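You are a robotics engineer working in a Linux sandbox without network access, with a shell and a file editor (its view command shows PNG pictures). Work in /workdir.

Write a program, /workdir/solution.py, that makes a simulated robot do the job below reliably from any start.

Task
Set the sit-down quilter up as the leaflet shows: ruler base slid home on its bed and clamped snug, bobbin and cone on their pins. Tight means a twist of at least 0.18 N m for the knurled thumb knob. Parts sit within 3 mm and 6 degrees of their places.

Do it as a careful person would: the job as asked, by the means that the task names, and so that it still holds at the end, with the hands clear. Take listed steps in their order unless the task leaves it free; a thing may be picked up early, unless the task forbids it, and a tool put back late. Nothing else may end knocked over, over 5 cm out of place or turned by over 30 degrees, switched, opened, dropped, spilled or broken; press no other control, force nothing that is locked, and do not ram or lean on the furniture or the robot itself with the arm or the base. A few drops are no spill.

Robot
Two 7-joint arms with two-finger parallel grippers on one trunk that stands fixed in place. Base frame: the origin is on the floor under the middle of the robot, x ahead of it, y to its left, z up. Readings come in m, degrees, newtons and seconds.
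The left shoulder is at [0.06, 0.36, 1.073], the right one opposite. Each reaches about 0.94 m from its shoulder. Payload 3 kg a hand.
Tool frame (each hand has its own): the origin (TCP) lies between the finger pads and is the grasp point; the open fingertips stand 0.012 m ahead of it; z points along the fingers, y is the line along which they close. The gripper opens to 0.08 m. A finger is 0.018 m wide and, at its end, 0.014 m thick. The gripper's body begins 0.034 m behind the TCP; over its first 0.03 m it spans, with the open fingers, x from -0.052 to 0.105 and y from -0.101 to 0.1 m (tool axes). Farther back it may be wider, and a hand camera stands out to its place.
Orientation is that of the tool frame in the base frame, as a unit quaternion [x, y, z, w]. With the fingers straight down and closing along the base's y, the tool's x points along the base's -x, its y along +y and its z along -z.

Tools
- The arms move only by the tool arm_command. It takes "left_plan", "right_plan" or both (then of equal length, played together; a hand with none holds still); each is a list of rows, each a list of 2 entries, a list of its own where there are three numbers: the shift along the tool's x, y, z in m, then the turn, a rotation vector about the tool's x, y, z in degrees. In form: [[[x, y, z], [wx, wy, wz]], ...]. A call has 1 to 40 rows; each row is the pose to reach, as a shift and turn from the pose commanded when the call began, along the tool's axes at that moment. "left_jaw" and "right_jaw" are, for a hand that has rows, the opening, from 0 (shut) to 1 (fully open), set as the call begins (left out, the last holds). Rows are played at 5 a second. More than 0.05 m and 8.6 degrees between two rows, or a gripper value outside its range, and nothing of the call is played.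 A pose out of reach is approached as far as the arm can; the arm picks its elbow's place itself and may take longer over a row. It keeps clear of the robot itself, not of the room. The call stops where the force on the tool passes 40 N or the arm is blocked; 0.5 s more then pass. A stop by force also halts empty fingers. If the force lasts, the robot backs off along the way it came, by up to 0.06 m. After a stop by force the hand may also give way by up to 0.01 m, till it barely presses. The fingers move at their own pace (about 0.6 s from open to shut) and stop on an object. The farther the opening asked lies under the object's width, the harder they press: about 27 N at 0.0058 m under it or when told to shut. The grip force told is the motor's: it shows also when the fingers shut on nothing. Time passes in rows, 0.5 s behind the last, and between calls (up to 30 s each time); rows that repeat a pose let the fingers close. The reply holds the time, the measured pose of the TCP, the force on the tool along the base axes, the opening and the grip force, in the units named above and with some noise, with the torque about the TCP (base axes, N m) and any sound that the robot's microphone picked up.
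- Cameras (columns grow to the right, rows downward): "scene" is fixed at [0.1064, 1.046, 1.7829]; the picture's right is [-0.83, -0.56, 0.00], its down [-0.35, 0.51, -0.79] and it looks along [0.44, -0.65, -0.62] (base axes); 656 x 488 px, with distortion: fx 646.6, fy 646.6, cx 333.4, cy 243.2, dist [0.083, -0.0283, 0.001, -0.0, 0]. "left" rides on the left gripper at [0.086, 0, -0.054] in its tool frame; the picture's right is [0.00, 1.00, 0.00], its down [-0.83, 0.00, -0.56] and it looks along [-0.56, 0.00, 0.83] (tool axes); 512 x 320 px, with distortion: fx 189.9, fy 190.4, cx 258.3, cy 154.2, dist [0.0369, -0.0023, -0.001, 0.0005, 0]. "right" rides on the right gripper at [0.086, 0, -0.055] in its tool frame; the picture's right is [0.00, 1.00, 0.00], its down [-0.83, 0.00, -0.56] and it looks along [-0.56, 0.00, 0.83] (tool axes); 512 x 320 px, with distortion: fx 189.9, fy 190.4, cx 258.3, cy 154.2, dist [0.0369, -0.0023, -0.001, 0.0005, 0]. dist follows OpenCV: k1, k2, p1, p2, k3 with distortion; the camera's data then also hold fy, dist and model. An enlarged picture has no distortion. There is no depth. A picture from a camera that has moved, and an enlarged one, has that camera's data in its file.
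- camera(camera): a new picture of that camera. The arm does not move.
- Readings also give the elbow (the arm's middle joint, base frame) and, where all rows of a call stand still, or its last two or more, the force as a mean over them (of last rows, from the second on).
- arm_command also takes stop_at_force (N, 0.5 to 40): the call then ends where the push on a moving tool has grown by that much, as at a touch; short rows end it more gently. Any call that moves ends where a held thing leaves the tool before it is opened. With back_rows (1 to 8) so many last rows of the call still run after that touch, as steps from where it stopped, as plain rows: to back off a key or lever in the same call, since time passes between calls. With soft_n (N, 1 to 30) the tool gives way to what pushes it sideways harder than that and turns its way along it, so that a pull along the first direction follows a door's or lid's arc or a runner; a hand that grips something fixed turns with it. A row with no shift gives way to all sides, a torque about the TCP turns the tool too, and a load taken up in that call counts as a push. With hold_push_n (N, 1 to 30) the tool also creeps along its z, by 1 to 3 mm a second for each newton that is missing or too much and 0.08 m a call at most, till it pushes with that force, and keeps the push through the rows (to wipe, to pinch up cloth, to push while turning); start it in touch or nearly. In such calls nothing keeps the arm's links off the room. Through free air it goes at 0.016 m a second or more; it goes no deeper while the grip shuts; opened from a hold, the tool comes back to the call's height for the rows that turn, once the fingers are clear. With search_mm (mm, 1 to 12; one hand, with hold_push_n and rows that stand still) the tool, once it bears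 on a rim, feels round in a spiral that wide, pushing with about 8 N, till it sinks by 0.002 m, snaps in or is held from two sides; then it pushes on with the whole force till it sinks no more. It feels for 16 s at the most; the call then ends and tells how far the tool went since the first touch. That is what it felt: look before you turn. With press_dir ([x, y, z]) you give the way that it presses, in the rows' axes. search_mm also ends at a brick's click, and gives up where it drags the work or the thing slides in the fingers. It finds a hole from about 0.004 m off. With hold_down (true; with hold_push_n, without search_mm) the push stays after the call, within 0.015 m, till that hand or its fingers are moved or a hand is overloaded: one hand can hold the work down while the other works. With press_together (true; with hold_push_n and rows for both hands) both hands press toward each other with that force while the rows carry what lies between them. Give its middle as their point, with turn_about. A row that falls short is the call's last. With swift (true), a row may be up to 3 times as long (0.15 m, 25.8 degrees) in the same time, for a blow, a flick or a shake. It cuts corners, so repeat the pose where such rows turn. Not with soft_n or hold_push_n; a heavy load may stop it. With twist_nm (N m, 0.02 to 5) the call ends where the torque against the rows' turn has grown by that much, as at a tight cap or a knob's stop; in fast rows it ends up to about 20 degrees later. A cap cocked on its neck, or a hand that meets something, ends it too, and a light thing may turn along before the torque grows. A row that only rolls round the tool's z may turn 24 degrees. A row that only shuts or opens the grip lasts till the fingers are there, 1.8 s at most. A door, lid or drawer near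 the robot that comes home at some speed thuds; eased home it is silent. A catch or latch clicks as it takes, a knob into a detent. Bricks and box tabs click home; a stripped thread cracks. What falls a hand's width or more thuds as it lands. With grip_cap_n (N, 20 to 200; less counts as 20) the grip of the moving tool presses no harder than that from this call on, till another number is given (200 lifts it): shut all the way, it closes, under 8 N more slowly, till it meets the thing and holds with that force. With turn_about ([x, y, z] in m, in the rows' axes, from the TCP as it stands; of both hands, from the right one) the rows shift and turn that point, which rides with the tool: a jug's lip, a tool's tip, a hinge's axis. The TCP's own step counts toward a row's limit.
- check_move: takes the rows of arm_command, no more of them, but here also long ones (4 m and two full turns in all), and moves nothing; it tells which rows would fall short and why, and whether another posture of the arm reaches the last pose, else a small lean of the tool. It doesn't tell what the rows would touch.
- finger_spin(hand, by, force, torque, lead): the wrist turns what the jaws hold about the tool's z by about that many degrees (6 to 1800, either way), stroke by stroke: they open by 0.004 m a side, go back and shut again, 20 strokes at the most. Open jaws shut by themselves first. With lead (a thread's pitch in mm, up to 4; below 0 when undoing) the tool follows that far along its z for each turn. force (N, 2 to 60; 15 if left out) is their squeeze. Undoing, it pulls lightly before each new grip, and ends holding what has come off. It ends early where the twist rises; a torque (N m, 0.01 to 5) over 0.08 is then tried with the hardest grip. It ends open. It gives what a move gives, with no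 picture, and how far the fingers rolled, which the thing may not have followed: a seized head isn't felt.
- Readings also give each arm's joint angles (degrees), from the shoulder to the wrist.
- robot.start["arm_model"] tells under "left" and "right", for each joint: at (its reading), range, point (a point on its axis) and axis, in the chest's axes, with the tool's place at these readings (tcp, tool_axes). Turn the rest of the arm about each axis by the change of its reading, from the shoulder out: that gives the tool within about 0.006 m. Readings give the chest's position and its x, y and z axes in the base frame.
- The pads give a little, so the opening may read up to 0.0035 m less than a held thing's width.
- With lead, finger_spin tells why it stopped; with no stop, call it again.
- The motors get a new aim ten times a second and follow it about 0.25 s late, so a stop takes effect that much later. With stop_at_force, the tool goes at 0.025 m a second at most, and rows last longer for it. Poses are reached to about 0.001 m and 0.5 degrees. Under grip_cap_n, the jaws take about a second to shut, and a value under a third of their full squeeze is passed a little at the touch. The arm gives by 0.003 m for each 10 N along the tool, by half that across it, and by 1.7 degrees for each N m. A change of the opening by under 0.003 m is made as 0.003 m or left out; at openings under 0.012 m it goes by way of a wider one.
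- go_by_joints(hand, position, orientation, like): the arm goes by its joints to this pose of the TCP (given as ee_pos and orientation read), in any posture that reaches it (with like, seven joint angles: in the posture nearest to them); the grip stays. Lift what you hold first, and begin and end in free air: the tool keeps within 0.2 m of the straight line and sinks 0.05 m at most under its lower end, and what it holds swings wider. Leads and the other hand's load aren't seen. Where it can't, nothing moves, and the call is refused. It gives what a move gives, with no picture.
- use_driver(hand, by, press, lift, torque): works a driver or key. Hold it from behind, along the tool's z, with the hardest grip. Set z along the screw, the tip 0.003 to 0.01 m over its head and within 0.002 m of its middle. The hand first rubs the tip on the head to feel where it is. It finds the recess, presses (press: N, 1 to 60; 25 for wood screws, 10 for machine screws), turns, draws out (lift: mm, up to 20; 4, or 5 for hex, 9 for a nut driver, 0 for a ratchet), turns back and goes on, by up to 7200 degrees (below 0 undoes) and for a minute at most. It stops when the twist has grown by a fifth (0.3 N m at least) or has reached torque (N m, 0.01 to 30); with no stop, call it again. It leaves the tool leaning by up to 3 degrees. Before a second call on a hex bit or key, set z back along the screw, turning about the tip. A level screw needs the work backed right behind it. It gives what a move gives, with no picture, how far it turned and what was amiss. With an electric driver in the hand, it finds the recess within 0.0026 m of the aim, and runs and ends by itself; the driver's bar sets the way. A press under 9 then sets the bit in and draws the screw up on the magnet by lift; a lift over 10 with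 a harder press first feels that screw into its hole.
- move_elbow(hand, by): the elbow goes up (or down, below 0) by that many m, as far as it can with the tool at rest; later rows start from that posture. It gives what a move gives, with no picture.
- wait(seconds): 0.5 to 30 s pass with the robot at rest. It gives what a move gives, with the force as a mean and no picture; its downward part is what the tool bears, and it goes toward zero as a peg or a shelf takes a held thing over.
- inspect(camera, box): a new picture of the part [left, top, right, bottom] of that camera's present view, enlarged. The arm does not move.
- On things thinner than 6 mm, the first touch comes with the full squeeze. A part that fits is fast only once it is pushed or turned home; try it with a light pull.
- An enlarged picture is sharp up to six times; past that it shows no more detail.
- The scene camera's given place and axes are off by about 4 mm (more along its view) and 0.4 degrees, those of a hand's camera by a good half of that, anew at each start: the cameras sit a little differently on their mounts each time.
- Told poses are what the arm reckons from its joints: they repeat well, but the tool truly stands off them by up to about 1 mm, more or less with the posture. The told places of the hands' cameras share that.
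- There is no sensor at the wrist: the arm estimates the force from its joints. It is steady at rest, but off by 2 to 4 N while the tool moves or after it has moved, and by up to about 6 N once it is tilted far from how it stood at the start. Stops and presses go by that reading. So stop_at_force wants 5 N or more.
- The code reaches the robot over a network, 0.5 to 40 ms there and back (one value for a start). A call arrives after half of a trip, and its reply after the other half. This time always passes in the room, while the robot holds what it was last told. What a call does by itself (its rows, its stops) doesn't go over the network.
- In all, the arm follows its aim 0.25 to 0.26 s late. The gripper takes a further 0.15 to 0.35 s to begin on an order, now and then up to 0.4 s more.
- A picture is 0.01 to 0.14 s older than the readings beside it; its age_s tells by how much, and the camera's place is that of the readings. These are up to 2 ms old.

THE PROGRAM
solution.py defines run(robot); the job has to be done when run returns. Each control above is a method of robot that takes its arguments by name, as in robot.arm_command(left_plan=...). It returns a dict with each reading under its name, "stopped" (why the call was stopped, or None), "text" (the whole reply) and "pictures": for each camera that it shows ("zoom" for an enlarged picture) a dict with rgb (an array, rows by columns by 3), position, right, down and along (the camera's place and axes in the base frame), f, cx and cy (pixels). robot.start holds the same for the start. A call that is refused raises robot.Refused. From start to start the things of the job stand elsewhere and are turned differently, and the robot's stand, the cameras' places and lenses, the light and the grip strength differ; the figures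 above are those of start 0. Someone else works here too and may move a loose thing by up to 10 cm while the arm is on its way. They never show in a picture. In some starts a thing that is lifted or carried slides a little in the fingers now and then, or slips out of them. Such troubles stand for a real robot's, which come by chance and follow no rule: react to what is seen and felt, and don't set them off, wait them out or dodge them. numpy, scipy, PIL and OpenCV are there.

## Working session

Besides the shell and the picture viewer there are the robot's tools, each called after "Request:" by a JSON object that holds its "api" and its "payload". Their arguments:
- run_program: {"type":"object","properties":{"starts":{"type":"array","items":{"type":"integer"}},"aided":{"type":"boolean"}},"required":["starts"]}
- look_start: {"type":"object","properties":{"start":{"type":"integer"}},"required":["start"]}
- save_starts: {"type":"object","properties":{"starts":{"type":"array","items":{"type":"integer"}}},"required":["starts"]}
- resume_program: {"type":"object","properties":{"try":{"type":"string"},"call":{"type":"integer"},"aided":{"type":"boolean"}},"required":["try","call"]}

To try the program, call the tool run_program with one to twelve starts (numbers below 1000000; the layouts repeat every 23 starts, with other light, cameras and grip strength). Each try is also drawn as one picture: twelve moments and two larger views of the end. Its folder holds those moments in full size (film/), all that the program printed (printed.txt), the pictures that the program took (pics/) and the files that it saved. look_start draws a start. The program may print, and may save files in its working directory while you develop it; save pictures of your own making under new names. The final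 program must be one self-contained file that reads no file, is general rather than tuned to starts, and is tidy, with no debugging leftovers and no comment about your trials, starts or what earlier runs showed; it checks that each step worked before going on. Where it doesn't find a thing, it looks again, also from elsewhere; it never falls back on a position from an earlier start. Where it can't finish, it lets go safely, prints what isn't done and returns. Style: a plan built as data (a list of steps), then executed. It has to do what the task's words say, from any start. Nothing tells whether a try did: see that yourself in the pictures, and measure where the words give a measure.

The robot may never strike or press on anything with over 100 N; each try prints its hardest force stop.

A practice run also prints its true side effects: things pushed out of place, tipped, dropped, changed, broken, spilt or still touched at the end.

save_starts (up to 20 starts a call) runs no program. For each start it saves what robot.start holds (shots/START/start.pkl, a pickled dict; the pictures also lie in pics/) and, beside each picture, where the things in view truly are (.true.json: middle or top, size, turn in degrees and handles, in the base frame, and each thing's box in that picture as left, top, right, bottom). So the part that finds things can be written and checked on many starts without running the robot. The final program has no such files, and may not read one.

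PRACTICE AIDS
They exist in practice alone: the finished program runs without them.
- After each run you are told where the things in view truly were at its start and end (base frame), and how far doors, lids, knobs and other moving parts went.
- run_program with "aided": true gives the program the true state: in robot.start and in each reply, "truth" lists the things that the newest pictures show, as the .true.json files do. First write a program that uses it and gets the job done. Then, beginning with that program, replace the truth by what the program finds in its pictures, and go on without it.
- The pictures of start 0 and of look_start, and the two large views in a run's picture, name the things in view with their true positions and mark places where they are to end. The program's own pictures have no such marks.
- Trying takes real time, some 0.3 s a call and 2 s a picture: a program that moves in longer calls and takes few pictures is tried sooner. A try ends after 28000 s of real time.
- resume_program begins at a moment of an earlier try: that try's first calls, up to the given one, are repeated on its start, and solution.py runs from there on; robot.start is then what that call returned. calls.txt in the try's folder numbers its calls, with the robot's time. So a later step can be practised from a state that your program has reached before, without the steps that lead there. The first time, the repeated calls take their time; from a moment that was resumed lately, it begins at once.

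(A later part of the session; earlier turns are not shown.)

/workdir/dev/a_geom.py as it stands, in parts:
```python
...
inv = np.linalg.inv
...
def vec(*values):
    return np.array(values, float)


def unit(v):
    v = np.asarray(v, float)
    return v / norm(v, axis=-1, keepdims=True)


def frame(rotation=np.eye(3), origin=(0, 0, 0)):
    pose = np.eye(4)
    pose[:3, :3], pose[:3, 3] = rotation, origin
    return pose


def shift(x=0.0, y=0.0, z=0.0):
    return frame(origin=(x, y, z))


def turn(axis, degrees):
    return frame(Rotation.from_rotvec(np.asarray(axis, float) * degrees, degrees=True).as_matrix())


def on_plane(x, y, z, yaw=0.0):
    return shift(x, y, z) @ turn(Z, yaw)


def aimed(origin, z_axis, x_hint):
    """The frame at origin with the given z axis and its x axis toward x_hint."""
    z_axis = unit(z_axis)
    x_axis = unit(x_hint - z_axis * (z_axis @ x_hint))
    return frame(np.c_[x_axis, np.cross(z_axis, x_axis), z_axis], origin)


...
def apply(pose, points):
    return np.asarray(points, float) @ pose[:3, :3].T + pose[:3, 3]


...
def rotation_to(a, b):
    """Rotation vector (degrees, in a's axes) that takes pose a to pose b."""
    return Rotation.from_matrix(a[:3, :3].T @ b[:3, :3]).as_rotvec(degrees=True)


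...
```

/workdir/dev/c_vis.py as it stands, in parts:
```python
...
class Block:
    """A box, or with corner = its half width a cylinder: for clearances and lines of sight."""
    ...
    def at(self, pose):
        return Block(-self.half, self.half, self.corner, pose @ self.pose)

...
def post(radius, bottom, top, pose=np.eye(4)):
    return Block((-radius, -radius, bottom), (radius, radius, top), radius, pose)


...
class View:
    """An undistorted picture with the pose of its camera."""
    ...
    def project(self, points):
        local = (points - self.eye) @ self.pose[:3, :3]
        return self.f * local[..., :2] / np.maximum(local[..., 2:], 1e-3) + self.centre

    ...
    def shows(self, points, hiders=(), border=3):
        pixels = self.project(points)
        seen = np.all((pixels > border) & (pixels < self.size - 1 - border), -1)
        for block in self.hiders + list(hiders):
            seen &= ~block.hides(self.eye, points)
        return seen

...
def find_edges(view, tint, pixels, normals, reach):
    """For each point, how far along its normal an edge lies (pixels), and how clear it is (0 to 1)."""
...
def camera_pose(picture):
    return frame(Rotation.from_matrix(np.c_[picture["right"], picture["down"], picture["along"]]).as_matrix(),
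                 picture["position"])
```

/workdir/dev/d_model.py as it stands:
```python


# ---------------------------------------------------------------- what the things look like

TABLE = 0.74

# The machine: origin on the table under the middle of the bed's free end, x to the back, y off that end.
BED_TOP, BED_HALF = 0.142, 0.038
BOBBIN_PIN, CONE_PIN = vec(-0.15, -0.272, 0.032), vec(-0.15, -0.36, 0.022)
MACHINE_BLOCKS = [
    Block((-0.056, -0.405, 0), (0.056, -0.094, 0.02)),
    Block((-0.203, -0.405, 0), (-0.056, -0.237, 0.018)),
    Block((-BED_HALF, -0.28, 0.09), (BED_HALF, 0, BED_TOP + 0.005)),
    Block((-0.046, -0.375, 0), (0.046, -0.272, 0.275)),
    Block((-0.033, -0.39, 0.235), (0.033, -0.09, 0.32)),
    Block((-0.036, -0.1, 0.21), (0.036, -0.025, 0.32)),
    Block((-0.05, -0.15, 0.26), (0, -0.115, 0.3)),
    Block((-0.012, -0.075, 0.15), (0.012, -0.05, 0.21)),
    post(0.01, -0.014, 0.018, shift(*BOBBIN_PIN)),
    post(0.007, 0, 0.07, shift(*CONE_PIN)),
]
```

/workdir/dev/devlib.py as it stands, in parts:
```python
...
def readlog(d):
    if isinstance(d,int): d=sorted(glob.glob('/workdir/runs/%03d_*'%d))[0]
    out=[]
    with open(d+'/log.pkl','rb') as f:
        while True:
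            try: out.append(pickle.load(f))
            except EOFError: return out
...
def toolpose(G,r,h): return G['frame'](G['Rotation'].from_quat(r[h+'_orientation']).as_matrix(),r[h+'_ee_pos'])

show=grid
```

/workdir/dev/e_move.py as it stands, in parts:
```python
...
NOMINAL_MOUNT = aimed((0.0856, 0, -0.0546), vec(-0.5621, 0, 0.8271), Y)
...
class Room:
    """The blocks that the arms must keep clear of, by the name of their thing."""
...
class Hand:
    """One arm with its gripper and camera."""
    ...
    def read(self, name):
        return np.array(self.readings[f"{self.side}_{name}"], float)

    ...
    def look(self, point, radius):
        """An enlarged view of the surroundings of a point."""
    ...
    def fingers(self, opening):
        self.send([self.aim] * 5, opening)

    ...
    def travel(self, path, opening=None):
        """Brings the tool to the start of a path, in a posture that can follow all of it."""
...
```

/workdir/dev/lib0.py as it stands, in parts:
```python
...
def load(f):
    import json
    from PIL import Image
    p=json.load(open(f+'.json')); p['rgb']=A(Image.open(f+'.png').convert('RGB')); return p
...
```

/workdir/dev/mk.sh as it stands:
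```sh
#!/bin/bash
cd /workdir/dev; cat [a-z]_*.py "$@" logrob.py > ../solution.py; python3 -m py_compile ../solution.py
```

View /workdir/pics/a.png

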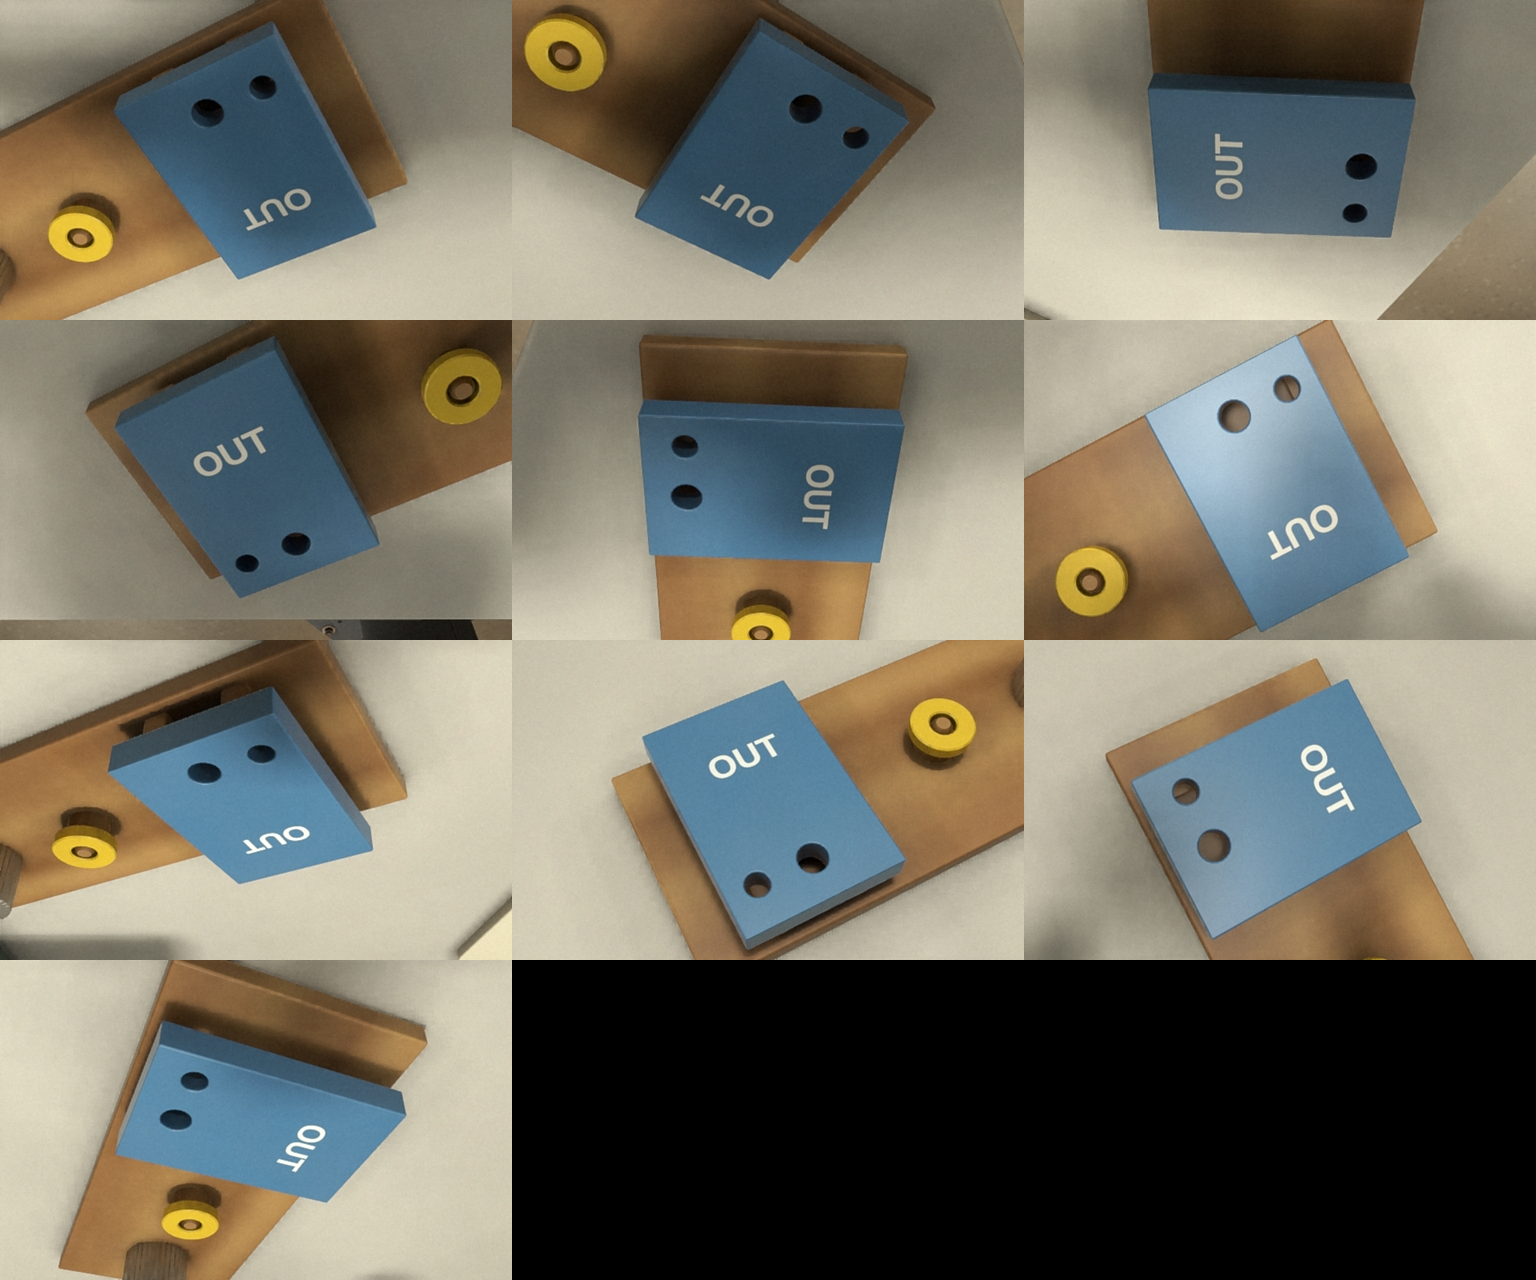

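View /workdir/pics/b.png

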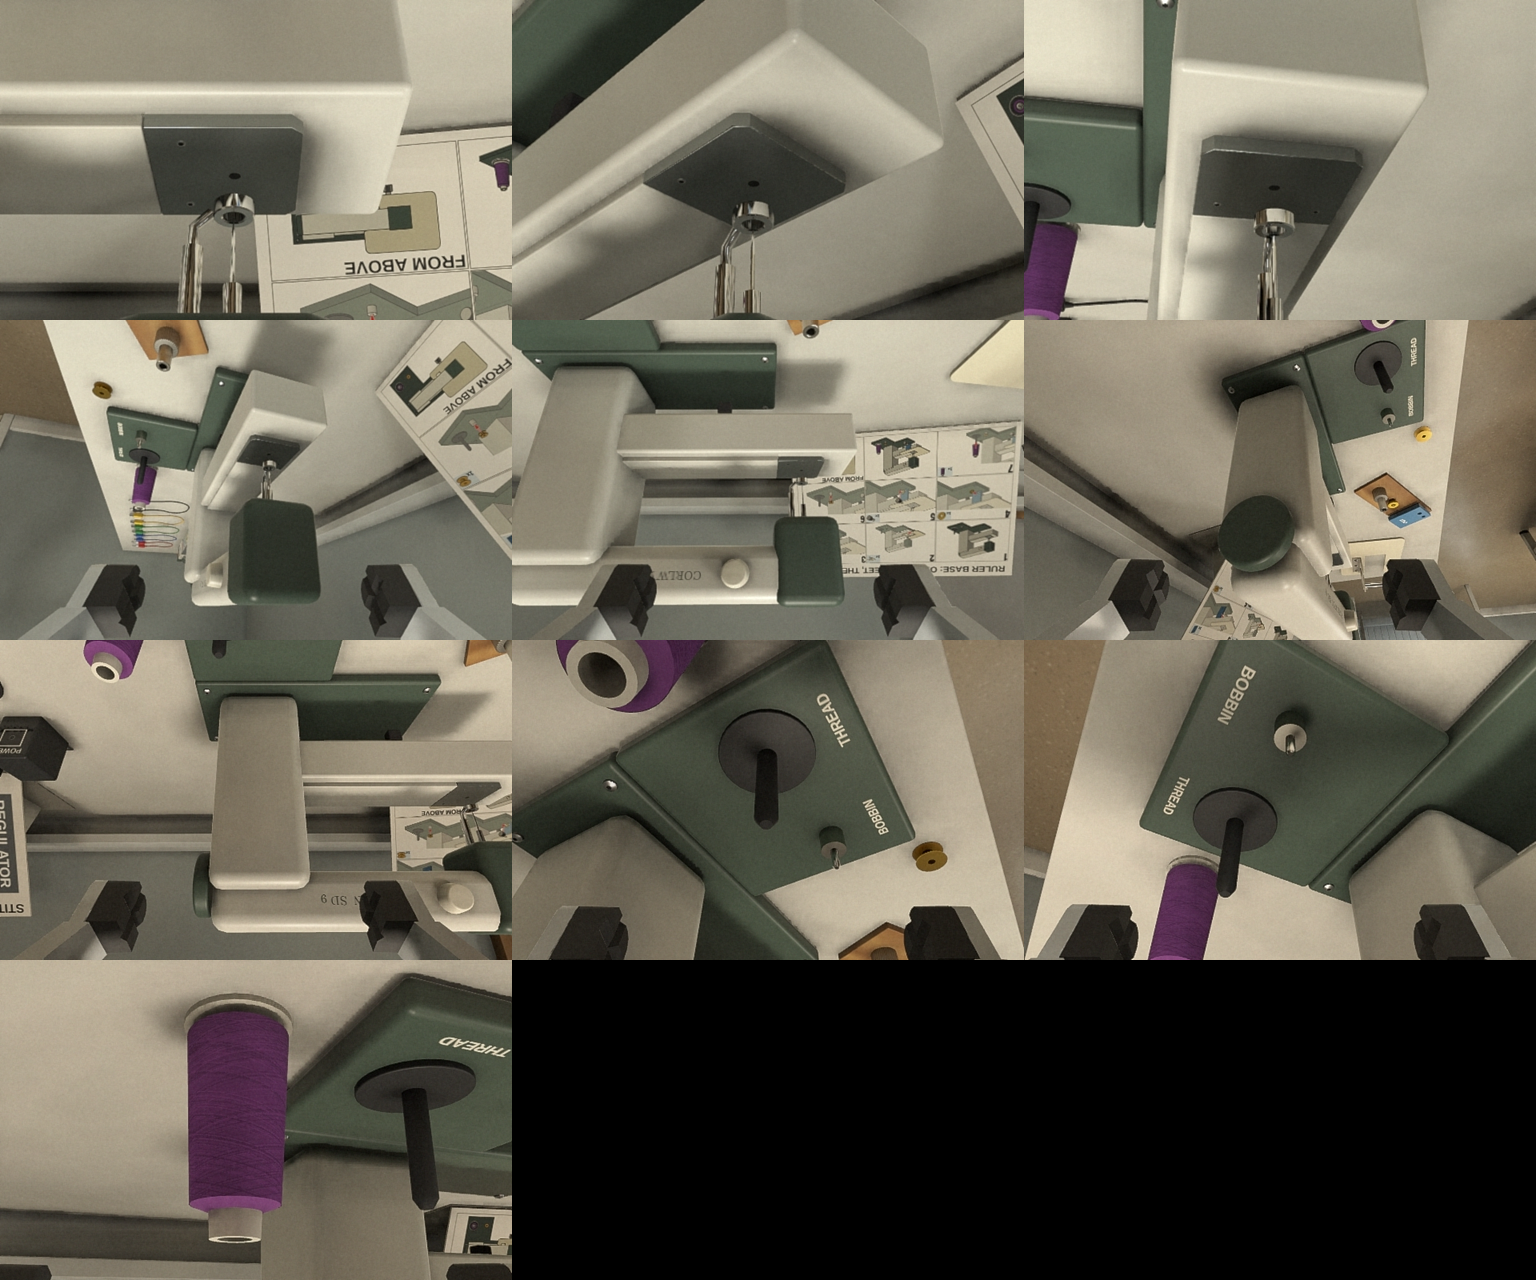

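```bash
cd /workdir/dev; cat a_geom.py b_kin.py c_vis.py d_model.py e_move.py > /tmp/G.py; cat > t8.py <<'E'
import sys; sys.path.insert(0,'/tmp')
from G import *
import G as GG, devlib as D, json
from scipy.optimize import least_squares
L=D.readlog(8)
pics=[];told=[]
last=None
for i,(n,k,r) in enumerate(L):
    if 'left_ee_pos' in r: last=r
    if n=='inspect' and 7<=i<=40:
        pics.append(r['pictures']['zoom']); told.append(D.toolpose(vars(GG),last,'left'))
for p,t in zip(pics,told):
    m=inv(t)@camera_pose(p); print(m[:3,3]*1000, rotation_to(NOMINAL_MOUNT,m))
print([ (t['name'],t) for t in json.load(open('/workdir/shots/0/pics/000_scene.true.json'))] if 0 else open(__import__('glob').glob('/workdir/shots/0/pics/*scene.true.json')[0]).read()[:1500])
print(pics[0].keys(), pics[0]['f'],pics[0]['cx'],pics[0]['cy'],pics[0]['position'],pics[0]['right'])
E
python3 t8.py
```

```text
[ 85.   -0.2 -54.8] [-0.0286  0.0123 -0.037 ]
[ 85.6006  -0.5234 -54.8136] [ 0.0165  0.0495 -0.1013]
[ 85.9737  -0.3241 -54.2393] [-0.1103 -0.0166 -0.0525]
[ 85.9281   0.0285 -54.3854] [-0.0466  0.0242 -0.0692]
[ 85.4391   0.332  -54.5721] [-0.077   0.0175 -0.0168]
[ 85.2952  -0.3012 -54.8581] [-0.0193  0.0139 -0.087 ]
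[ 85.2029  -0.0349 -54.2774] [-0.0563  0.0268 -0.0281]
[ 85.5628   0.0878 -54.0607] [0.0004 0.0073 0.0129]
[ 85.1491   0.1866 -54.609 ] [-0.0068 -0.0203 -0.1345]
[ 84.9491   0.2327 -54.5535] [-0.0461  0.0009  0.0132]
{"time_s": 0.0, "things": [{"name": "slotted ruler base", "centre": [0.759, 0.491, 0.783], "size": [0.23, 0.087, 0.186], "yaw": 82.0, "tilt": 90, "foot_top_z": [0.74, 0.827], "box": [144, 339, 287, 455]}, {"name": "clamp jaw", "centre": [0.649, 0.255, 0.761], "size": [0.052, 0.076, 0.01], "yaw": -62.0, "tilt": 0, "foot_top_z": [0.756, 0.766], "box": [312, 326, 350, 350]}, {"name": "thrust washer", "centre": [0.68, 0.195, 0.758], "size": [0.022, 0.021, 0.005], "yaw": -62.0, "tilt": 0, "foot_top_z": [0.756, 0.761], "box": [329, 313, 340, 321]}, {"name": "brass bobbin", "centre": [0.618, 0.018, 0.745], "size": [0.025, 0.025, 0.011], "yaw": -83.0, "tilt": 0, "foot_top_z": [0.74, 0.751], "box": [392, 283, 404, 293]}, {"name": "quilting thread cone", "centre": [0.682, -0.239, 0.79], "size": [0.049, 0.049, 0.1], "yaw": 164.0, "tilt": 0, "foot_top_z": [0.74, 0.84], "box": [418, 222, 435, 234]}, {"name": "knurled thumb knob", "centre": [0.704, 0.149, 0.772], "size": [0.028, 0.028, 0.049], "yaw": -62.0, "tilt": 180, "foot_top_z": [0.748, 0.797], "box": [331, 286, 344, 308]}]}
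dict_keys(['position', 'right', 'down', 'along', 'f', 'cx', 'cy', 'age_s', 'rgb']) 629.3 260.2 162.1 [0.5378 0.2549 0.9266] [-0.0007  1.     -0.0002]
```

```bash
cd /workdir/dev; cat >> t8.py <<'E'
A=np.vstack([np.c_[np.eye(3),t[:3,:3].T] for t in told]); b=np.concatenate([(inv(t)@camera_pose(p))[:3,3] for p,t in zip(pics,told)])
s=np.linalg.lstsq(A,b,rcond=None)[0]; print(s*1000,(A@s-b).reshape(-1,3)*1000)
print(np.mean([ (inv(t)@camera_pose(p))[:3,2] for p,t in zip(pics,told)],0))
# bundle
def model(q):
    w,l,hx,hy,hr,gx,gy,gr=q
    segs=[]
    c=np.array([(-w,-l,0),(w,-l,0),(w,l,0),(-w,l,0)])
    return c
def pts(q):
    w,l,hx,hy,hr,gx,gy,gr=q
    c=np.array([(-w,-l,0),(w,-l,0),(w,l,0),(-w,l,0)])
    P=[];N=[];K=[]
    for i in range(4):
        a,b=c[i],c[(i+1)%4]
        for t in np.linspace(0.1,0.9,20):
            P.append(a+(b-a)*t); N.append(np.cross(unit(b-a),Z)); K.append(0)
    for (x,y,r) in((hx,hy,hr),(gx,gy,gr)):
        for a in np.linspace(0,2*np.pi,20,endpoint=False):
            d=vec(np.cos(a),np.sin(a),0); P.append(vec(x,y,0)+r*d); N.append(-d);K.append(1)
    return np.array(P),np.array(N),np.array(K)
def unpack(x):
    J=on_plane(0.649+x[0],0.255+x[1],0.766+x[2],-62+x[3]*1000)
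    dm=shift(*x[4:7])@turn(x[7:10],1000)
    return J,dm,x[10:]
x=np.r_[np.zeros(10),0.026,0.038,0.0,-0.026,0.005,-0.0175,-0.026,0.004]
x[4:7]=apply(inv(NOMINAL_MOUNT),(0.0842,0.0013,-0.053))
def proj(x,p):
    J,dm,q=unpack(x); P,N,K=pts(q); v=View(p,camera_pose(p)@dm)
    return v,v.project(apply(J,P)),apply(J,P),N@J[:3,:3].T,K
for reach in (10,8,5,3,2.5,2.5):
    obs=[]
    for p in pics:
        v,u,W,N,K=proj(x,p)
        t=v.project(W+1e-4*np.cross(Z,N))-u; n=unit(t)[:,::-1]*(1,-1); n*=np.sign(np.sum(n*(v.project(W+1e-4*N)-u),1))[:,None]
        e,c=find_edges(v,blue,u,n,reach)
        sil=(np.sum(N*unit(v.eye-W),1)<0.02)|(K==1)
        obs.append((u+n*e[:,None],n,c*sil*v.shows(W)))
    def res(x): return np.concatenate([np.sum((proj(x,p)[1]-o[0])*o[1],1)*o[2] for p,o in zip(pics,obs)])
    r=least_squares(res,x,loss='cauchy',f_scale=reach/6,x_scale=1e-3); x=r.x
    print(reach,np.median(np.abs(r.fun[r.fun!=0])),x*1000)
J,dm,q=unpack(x); print('mount',(frame(NOMINAL_MOUNT[:3,:3],s[:3])@dm)[:3,3]*1000, 'rot',x[7:10]*1000)
ims=[]
for p,o in zip(pics,obs):
    v,u,W,N,K=proj(x,p); im=p['rgb'].copy()
    for a in u[o[2]>0]: im[int(round(a[1])),int(round(a[0]))]=(255,0,0)
    ims.append(im); e=np.sum((u-o[0])*o[1],1)[o[2]>0]; print(np.linalg.lstsq(o[1][o[2]>0],e,rcond=None)[0])
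D.show(ims,3)
E
python3 t8.py | tail -32
```

```text
 [-0.0711 -0.0359 -0.307 ]
 [ 0.0699  0.0678 -0.1612]
 [-0.2331 -0.0706  0.0203]
 [-0.1816  0.1054  0.0768]
 [-0.0228 -0.1609 -0.1227]
 [ 0.0849  0.01   -0.1536]
 [ 0.1616  0.1725  0.0111]
 [ 0.2207 -0.1096  0.1206]]
[-0.5626  0.0002  0.8267]
10 0.49227902567936577 [  1.0876  -0.7485  -0.4115   0.5668  -1.0183   2.5136 -22.5159   0.8417   0.7795  -0.9227  29.4361  42.7065   1.0813 -28.1696   4.2131 -18.7942 -28.6045
   3.1196]
8 0.4273756538933876 [  1.0742  -0.9006   1.4507  -0.6672   1.6994  -2.2529 -87.6484  -0.2128   0.1775   0.1324  37.7957  55.054    2.9041 -36.0727   5.7057 -23.3208 -36.3167
   4.4487]
5 0.3542720965429328 [  1.0145  -0.8027   1.1288  -0.6039   1.5502  -2.1702 -66.5032  -0.2266   0.1811   0.0664  34.956   50.9485   2.7893 -33.4359   5.5116 -21.5433 -33.5048
   4.4199]
3 0.301933183951554 [  0.9893  -0.6088   0.62    -0.6628   1.1517  -1.414  -39.6941  -0.0878   0.2335   0.122   31.3101  45.8644   2.5692 -30.1533   5.4393 -19.2916 -30.2281
   4.4257]
2.5 0.2991513396504797 [  0.9945  -0.632    0.812   -0.6715   1.2653  -1.776  -45.9206  -0.1604   0.2147   0.1362  32.099   47.0398   2.5987 -30.9053   5.6234 -19.817  -30.9559
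   4.6104]
2.5 0.2878529016628981 [  0.9984  -0.6392   0.9237  -0.7096   1.4984  -1.8916 -49.6707  -0.1806   0.1667   0.1642  32.5735  47.7472   2.6476 -31.3756   5.7388 -20.0884 -31.4409
   4.7036]
mount [115.0388   1.4491 -94.6803] rot [-0.1806  0.1667  0.1642]
[ 0.0951 -0.3914]
[-0.2671  0.3749]
[-0.2096  0.5822]
[ 0.3044 -0.1023]
[ 0.0383 -0.2492]
[ 0.1583 -0.2015]
[-0.0495  0.1375]
[0.1044 0.0424]
[0.477  0.4969]
[-0.2182 -0.0118]
```

```bash
cd /workdir/dev; python3 - <<'E'
s=open('t8.py').read()
s=s.replace("def res(x): return np.concatenate([","def res(x): return np.concatenate([[1e5*(x[10]+x[11]-0.064)]]+[")
s=s.replace("0.026,0.038,0.0,-0.026,0.005,-0.0175,-0.026,0.004]","0.026,0.038,0.002,-0.0252,0.0047,-0.016,-0.0252,0.0038]")
s=s.replace("(10,8,5,3,2.5,2.5)","(10,8,5,3,2.5,2.5,2.5)")
open('t8.py','w').write(s)
E
python3 t8.py | tail -40 | grep -v "^ *\[\+ *-\?0\.[0-9]* *-\?0\.[0-9]* *-\?0"
```

```text
[ 85.1491   0.1866 -54.609 ] [-0.0068 -0.0203 -0.1345]
[ 84.9491   0.2327 -54.5535] [-0.0461  0.0009  0.0132]
{"time_s": 0.0, "things": [{"name": "slotted ruler base", "centre": [0.759, 0.491, 0.783], "size": [0.23, 0.087, 0.186], "yaw": 82.0, "tilt": 90, "foot_top_z": [0.74, 0.827], "box": [144, 339, 287, 455]}, {"name": "clamp jaw", "centre": [0.649, 0.255, 0.761], "size": [0.052, 0.076, 0.01], "yaw": -62.0, "tilt": 0, "foot_top_z": [0.756, 0.766], "box": [312, 326, 350, 350]}, {"name": "thrust washer", "centre": [0.68, 0.195, 0.758], "size": [0.022, 0.021, 0.005], "yaw": -62.0, "tilt": 0, "foot_top_z": [0.756, 0.761], "box": [329, 313, 340, 321]}, {"name": "brass bobbin", "centre": [0.618, 0.018, 0.745], "size": [0.025, 0.025, 0.011], "yaw": -83.0, "tilt": 0, "foot_top_z": [0.74, 0.751], "box": [392, 283, 404, 293]}, {"name": "quilting thread cone", "centre":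 [0.682, -0.239, 0.79], "size": [0.049, 0.049, 0.1], "yaw": 164.0, "tilt": 0, "foot_top_z": [0.74, 0.84], "box": [418, 222, 435, 234]}, {"name": "knurled thumb knob", "centre": [0.704, 0.149, 0.772], "size": [0.028, 0.028, 0.049], "yaw": -62.0, "tilt": 180, "foot_top_z": [0.748, 0.797], "box": [331, 286, 344, 308]}]}
dict_keys(['position', 'right', 'down', 'along', 'f', 'cx', 'cy', 'age_s', 'rgb']) 629.3 260.2 162.1 [0.5378 0.2549 0.9266] [-0.0007  1.     -0.0002]
[ 85.5551  -0.0493 -54.662    0.4433  -0.1465  -0.1127] [[ 0.1118  0.0042  0.2507]
10 0.5088441703142603 [  0.9173  -0.6134  -0.524   -0.2119   0.6962  -0.9302   1.7931  -0.022    0.3149  -0.2776  26.0756  37.9246   2.0151 -24.8822   3.7263 -16.053  -25.1569
   2.8155]
8 0.4733490764363144 [  0.8857  -0.6063  -0.379   -0.3917   0.8813  -1.6181   1.4519  -0.2124   0.2619  -0.1266  26.0564  37.9437   2.0248 -24.8732   4.0044 -16.0975 -24.9648
   3.1721]
5 0.4023854944743087 [  0.8867  -0.5866  -0.3478  -0.3025   0.6864  -1.4677   1.3412  -0.1669   0.3166  -0.2032  26.0542  37.9459   2.0511 -24.8758   4.0785 -16.0994 -24.9503
   3.2593]
3 0.31853304843155283 [  0.9126  -0.502   -0.3011  -0.3671   0.5199  -0.9754   1.201   -0.0228   0.3571  -0.1306  25.9738  38.0262   2.0875 -24.9817   4.4528 -16.0602 -25.038
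   3.6178]
2.5 0.31050188910455456 [  0.9024  -0.4929  -0.2322  -0.4909   0.8029  -1.1797   1.0388  -0.0801   0.2757  -0.0303  25.9652  38.0348   2.1042 -25.0164   4.5207 -16.0418 -25.0721
   3.6803]
2.5 0.30203878996561995 [  0.9001  -0.4908  -0.1813  -0.6396   1.2232  -1.3048   0.9209  -0.117    0.1574   0.0992  25.9592  38.0409   2.1358 -25.0808   4.5502 -16.0232 -25.1035
   3.7282]
2.5 0.295217712252441 [  0.9017  -0.4913  -0.1614  -0.6221   1.3563  -1.3377   0.8725  -0.1258   0.1202   0.0831  25.9581  38.042    2.0907 -25.0644   4.5793 -16.0322 -25.1358
   3.7649]
mount [ 86.1711   1.307  -53.1885] rot [-0.1258  0.1202  0.0831]
[ 0.0301 -0.4877]
[-0.1272  0.3791]
[-0.2139  0.6231]
[ 0.2067 -0.1221]
[0.1188 0.1985]
[0.7853 0.1956]
[-0.0548 -0.2984]
```

View /workdir/pics/a.png

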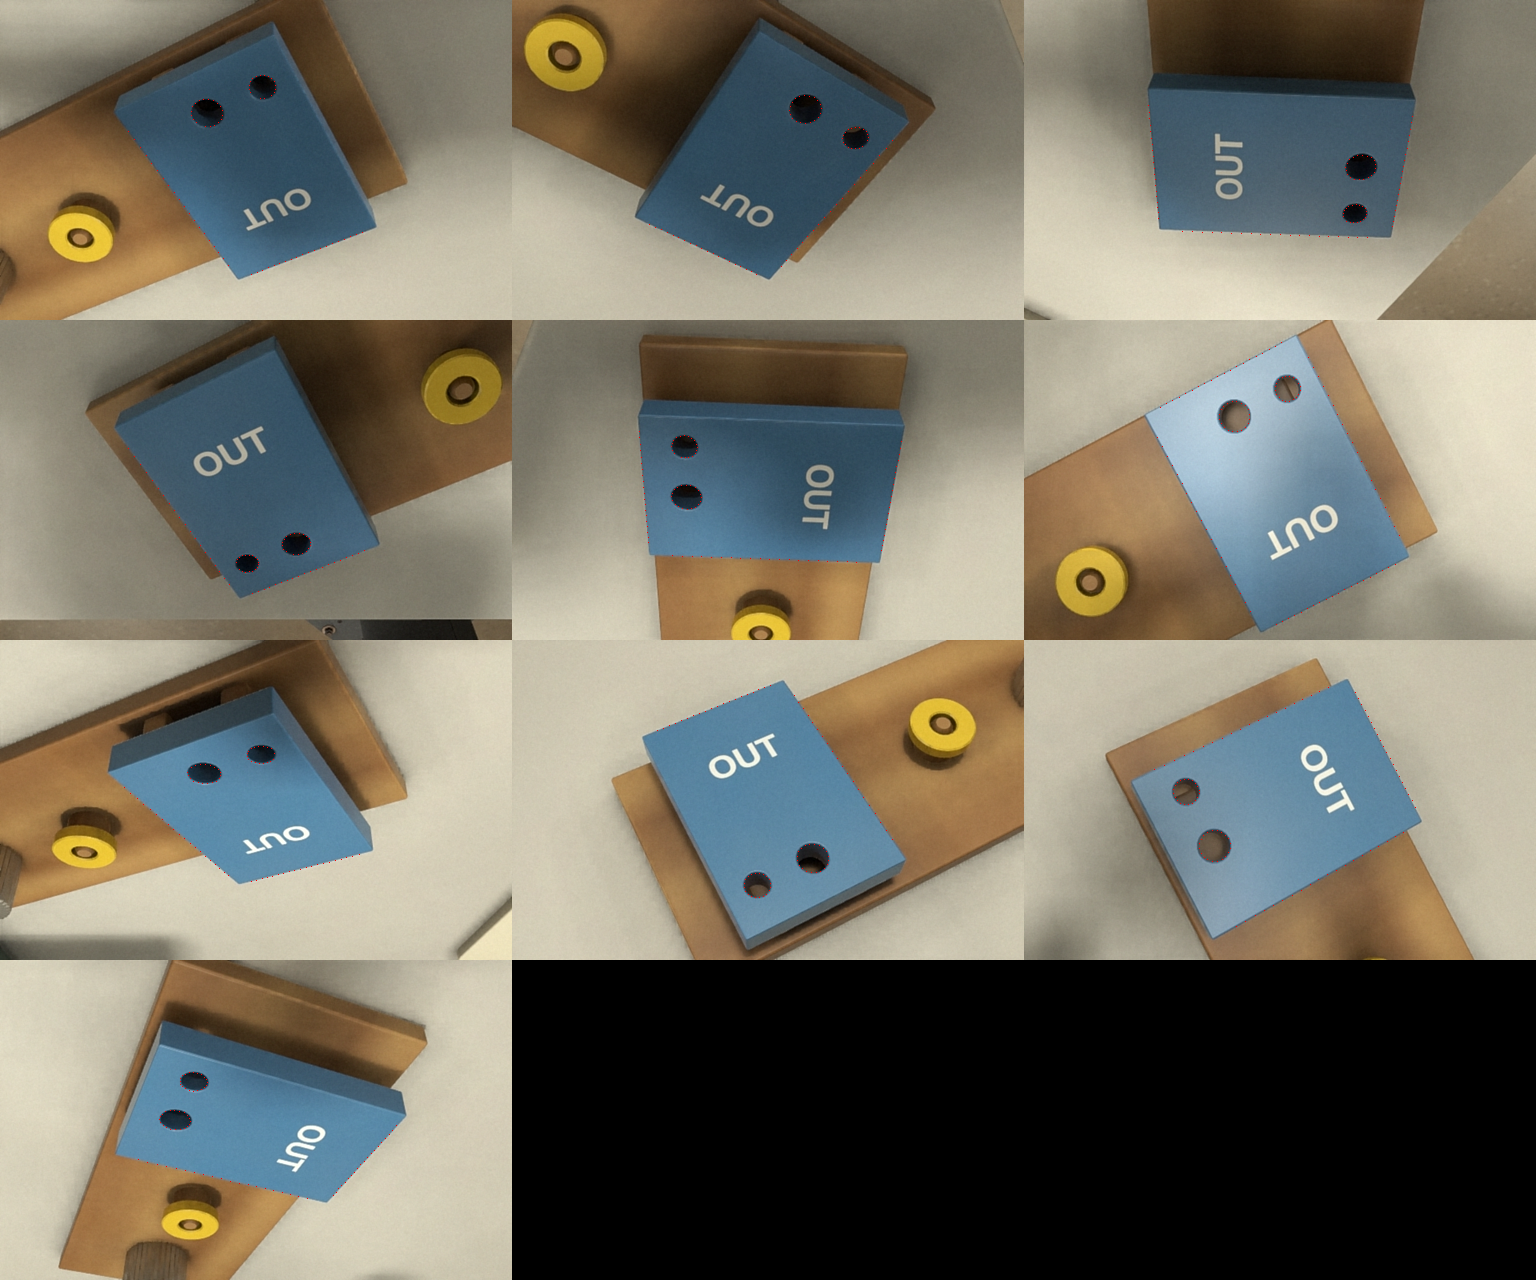

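```bash
cd /workdir/dev; cat > e7.py <<'E'
def mk(robot):
    room=Room(); rd=dict(robot.start); L=Hand(robot,'left',room,rd); R=Hand(robot,'right',room,rd); L.other=R; R.other=L
    return room,L,R
def viewpose(point,az,el,dist,roll=0):
    d=turn(Z,az)[:3,:3]@vec(np.cos(np.radians(el)),0,-np.sin(np.radians(el)))
    return aimed(point-dist*d,d,turn(Z,az)[:3,:3]@Y)@turn(Z,roll)@inv(NOMINAL_MOUNT)
def run(robot):
    room,L,R=mk(robot)
    M=on_plane(0.8305,0.207,TABLE,-0.4)
    room.things['machine']=[b.at(M) for b in MACHINE_BLOCKS]
    room.things['leaflet']=[Block((0.95,0.1,TABLE),(1.3,0.6,1.05))]
    room.things['x']=[Block((0.66,0.36,TABLE),(0.87,0.62,0.83)),post(0.03,TABLE,0.84,shift(0.682,-0.239)),post(0.02,TABLE,0.8,shift(0.704,0.149))]
    c=vec(0.649,0.255,0.761)
    R.travel([aimed((0.42,-0.42,1.15),-Z,-X)])
    L.travel([aimed((0.7,0.32,1.0),-Z,-X)])
    for g in (0.08,0.05,0.02):
        L.fingers(g); L.fingers(g)
        for s in(-1,1): L.look(apply(L.pose,(0,s*(g/2+0.006),0.001)),0.018)
    L.fingers(0.08)
    for yaw,h,dx in [(0,0.035,0.0),(90,0.035,0.0),(-90,0.035,0.0),(-90,0.2,0.0),(0,0.2,0.0),(0,0.2,0.15),(90,0.2,0),(0,0.06,0.08),(45,0.1,-0.03)]:
        P=shift(*c)@turn(Z,yaw)@aimed((-dx,0,h),-Z,-X)
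        try: L.travel([P]); L.fingers(0.08); L.look(c,0.05)
        except Trouble as e: print(e)
    c=vec(0.704,0.149,0.772)
    for az,el,d in [(-30,30,0.2),(-30,75,0.17)]:
        L.travel([viewpose(c,az,el,d)]); L.look(c,0.02)
    c=vec(0.76,0.51,0.79)
    for az,el,d,r in [(0,80,0.3,0.14),(60,45,0.3,0.14),(-20,30,0.3,0.14),(0,80,0.17,0.06),(70,40,0.18,0.06),(-70,40,0.18,0.06)]:
        try: L.travel([viewpose(c,az,el,d)]); L.look(c,r)
        except Trouble as e: print(e)
E
./mk.sh e7.py
```

```text
(no output)
```

Request:
{"api": "run_program", "payload": {"starts": [0]}}

```text
start 0: the program ran to its end; ended at 64 s after 44 calls; force stops 0; side effects: none; picture: runs/009_start0/film.png
truly, at the start (base frame, m): slotted ruler base middle [0.759, 0.491, 0.783], turned 82.0 degrees; clamp jaw middle [0.649, 0.255, 0.761], turned -62.0 degrees; thrust washer middle [0.68, 0.195, 0.758], turned -62.0 degrees; brass bobbin middle [0.618, 0.018, 0.745], turned -83.0 degrees; quilting thread cone middle [0.682, -0.239, 0.79], turned 164.0 degrees; knurled thumb knob middle [0.704, 0.149, 0.772], turned -62.0 degrees
truly, at the end (base frame, m): slotted ruler base middle [0.759, 0.491, 0.783], turned 82.0 degrees; clamp jaw middle [0.649, 0.255, 0.761], turned -62.0 degrees; thrust washer middle [0.68, 0.195, 0.758], turned -62.0 degrees; brass bobbin middle [0.618, 0.018, 0.745], turned -83.0 degrees; quilting thread cone middle [0.682, -0.239, 0.79], turned 164.0 degrees; knurled thumb knob middle [0.704, 0.149, 0.772], turned -62.0 degrees; small ribbed board middle [0.675, 0.206, 0.75], turned -62.0 degrees
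cpu 1 <run_path>.Trouble: the left arm cannot reach
```

```bash
cd /workdir/dev; cat > t7.py <<'E'
from devlib import *
L=readlog(9)
z=[(i,r['pictures']['zoom']) for i,(n,k,r) in enumerate(L) if n=='inspect']
print([(i,L[i][1]['camera']) for i,_ in z])
show([p['rgb'] for i,p in z],4,'a')
print(L[0][2]['arm_model']['left']['range'])
E
python3 t7.py; cat t5.py | head -50
```

```text
[(5, 'left'), (6, 'left'), (9, 'left'), (10, 'left'), (13, 'left'), (14, 'left'), (18, 'left'), (21, 'left'), (24, 'left'), (27, 'left'), (30, 'left'), (33, 'left'), (36, 'left'), (39, 'left'), (42, 'left'), (44, 'left')]
[[-164.0, 164.0], [-99.0, 99.0], [-164.0, 164.0], [6.0, 174.0], [-164.0, 164.0], [-33.0, 179.0], [-209.0, 119.0]]
from devlib import *
exec(''.join(open(f).read() for f in('a_geom.py','c_vis.py')))
G=globals()
MOUNT=frame(np.c_[Y,-vec(np.cos(np.radians(34.2)),0,np.sin(np.radians(34.2))),vec(-np.sin(np.radians(34.2)),0,np.cos(np.radians(34.2)))],(0.0856,0,-0.0546))

def padlines(p):
    out=[]
    for s in(-1,1):
        out+=[[(0.0088,s*p[0],-0.005),(0.0088,s*p[1],0.005),(0,s,0)],
              [(0.006,s*p[2],-0.0068),(-0.008,s*p[3],-0.0068),(0,s,0)],
              [(0.0078,s*0.0405,p[4]),(0.0078,s*0.047,p[4]),(0,0,1)],
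              [(-0.0088,s*0.0415,p[5]),(-0.0088,s*0.047,p[5]),(0,0,-1)]]
    return out
data=[]
for i in range(12):
    L=readlog(f'../runs/007_start{i}')
    for k,h in((1,'left'),(3,'right')):
        data.append([View(L[k+j][2]['pictures']['zoom'],MOUNT) for j in(0,1)])

from scipy.optimize import least_squares
p=np.array([0.0491,0.0491,0.0474,0.0474,0.0097,-0.0059])
FREE=vec(.002,.002,.002,.15,.15,.15)
for it in range(2):
    F=[Lines(padlines(p),dark)]
    old=poses if it else None; poses=[];obs=[]
    for vs in data:
        # freedom about the camera
        Fc=[Lines([[apply(inv(MOUNT),a),apply(inv(MOUNT),b),MOUNT[:3,:3].T@c] for a,b,c in padlines(p)],dark)]
        sc,P=scan(F,vs,[np.eye(4)],grid(*[(-.006,.006,.0006)]*3),0.0005) if it==0 else (0,old[len(poses)][0]); P,sh=fit(Fc,P@MOUNT,vs,FREE,reach=0.0008)
        P=P@inv(MOUNT); poses.append((P,sh))
        for j,v in enumerate(vs):
            for k in range(4):
                pts,n=visible_edges(Lines([padlines(p)[4*j+k]],dark),P,v,4,())
                px=v.project(apply(P,pts)); e,c=find_edges(v,dark,px,n,3); obs.append((len(poses)-1,v,4*j+k,px+n*e[:,None],c))
    def res(x):
        Ls=np.array(padlines(x[:6]/1000)); out=[]; D=x[6:].reshape(-1,6)
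        Ps=[MOUNT@shift(*d[:3]/1000)@turn(d[3:],1)@inv(MOUNT) for d in D]
        for i,v,k,px,c in obs:
            a,b=v.project(apply(Ps[i],Ls[k,:2])); n=unit(b-a)[::-1]*(1,-1); out.append(((px-a)@n*c)[::3]/0.6)
        return np.r_[np.concatenate(out),(D/[1.3,1.3,1.3,.13,.13,.13]).ravel()]
    x0=np.r_[p*1000,np.concatenate([np.r_[(inv(MOUNT)@P@MOUNT)[:3,3]*1000,rotation_to(MOUNT,P@MOUNT)] for P,_ in poses])]
    r=least_squares(res,x0,loss='soft_l1',max_nfev=40,x_scale='jac'); p=r.x[:6]/1000
    print(p*1000,np.round([s for _,s in poses],2),np.std(r.fun))
D=r.x[6:].reshape(-1,6); print(D.mean(0),D.std(0),np.mean([P[:3,3] for P,_ in poses],0)*1000)
grid_=__import__('devlib').grid
grid_([draw(G,v,F,poses[i][0]) for i in (0,7,13) for v in data[i]],3)
```

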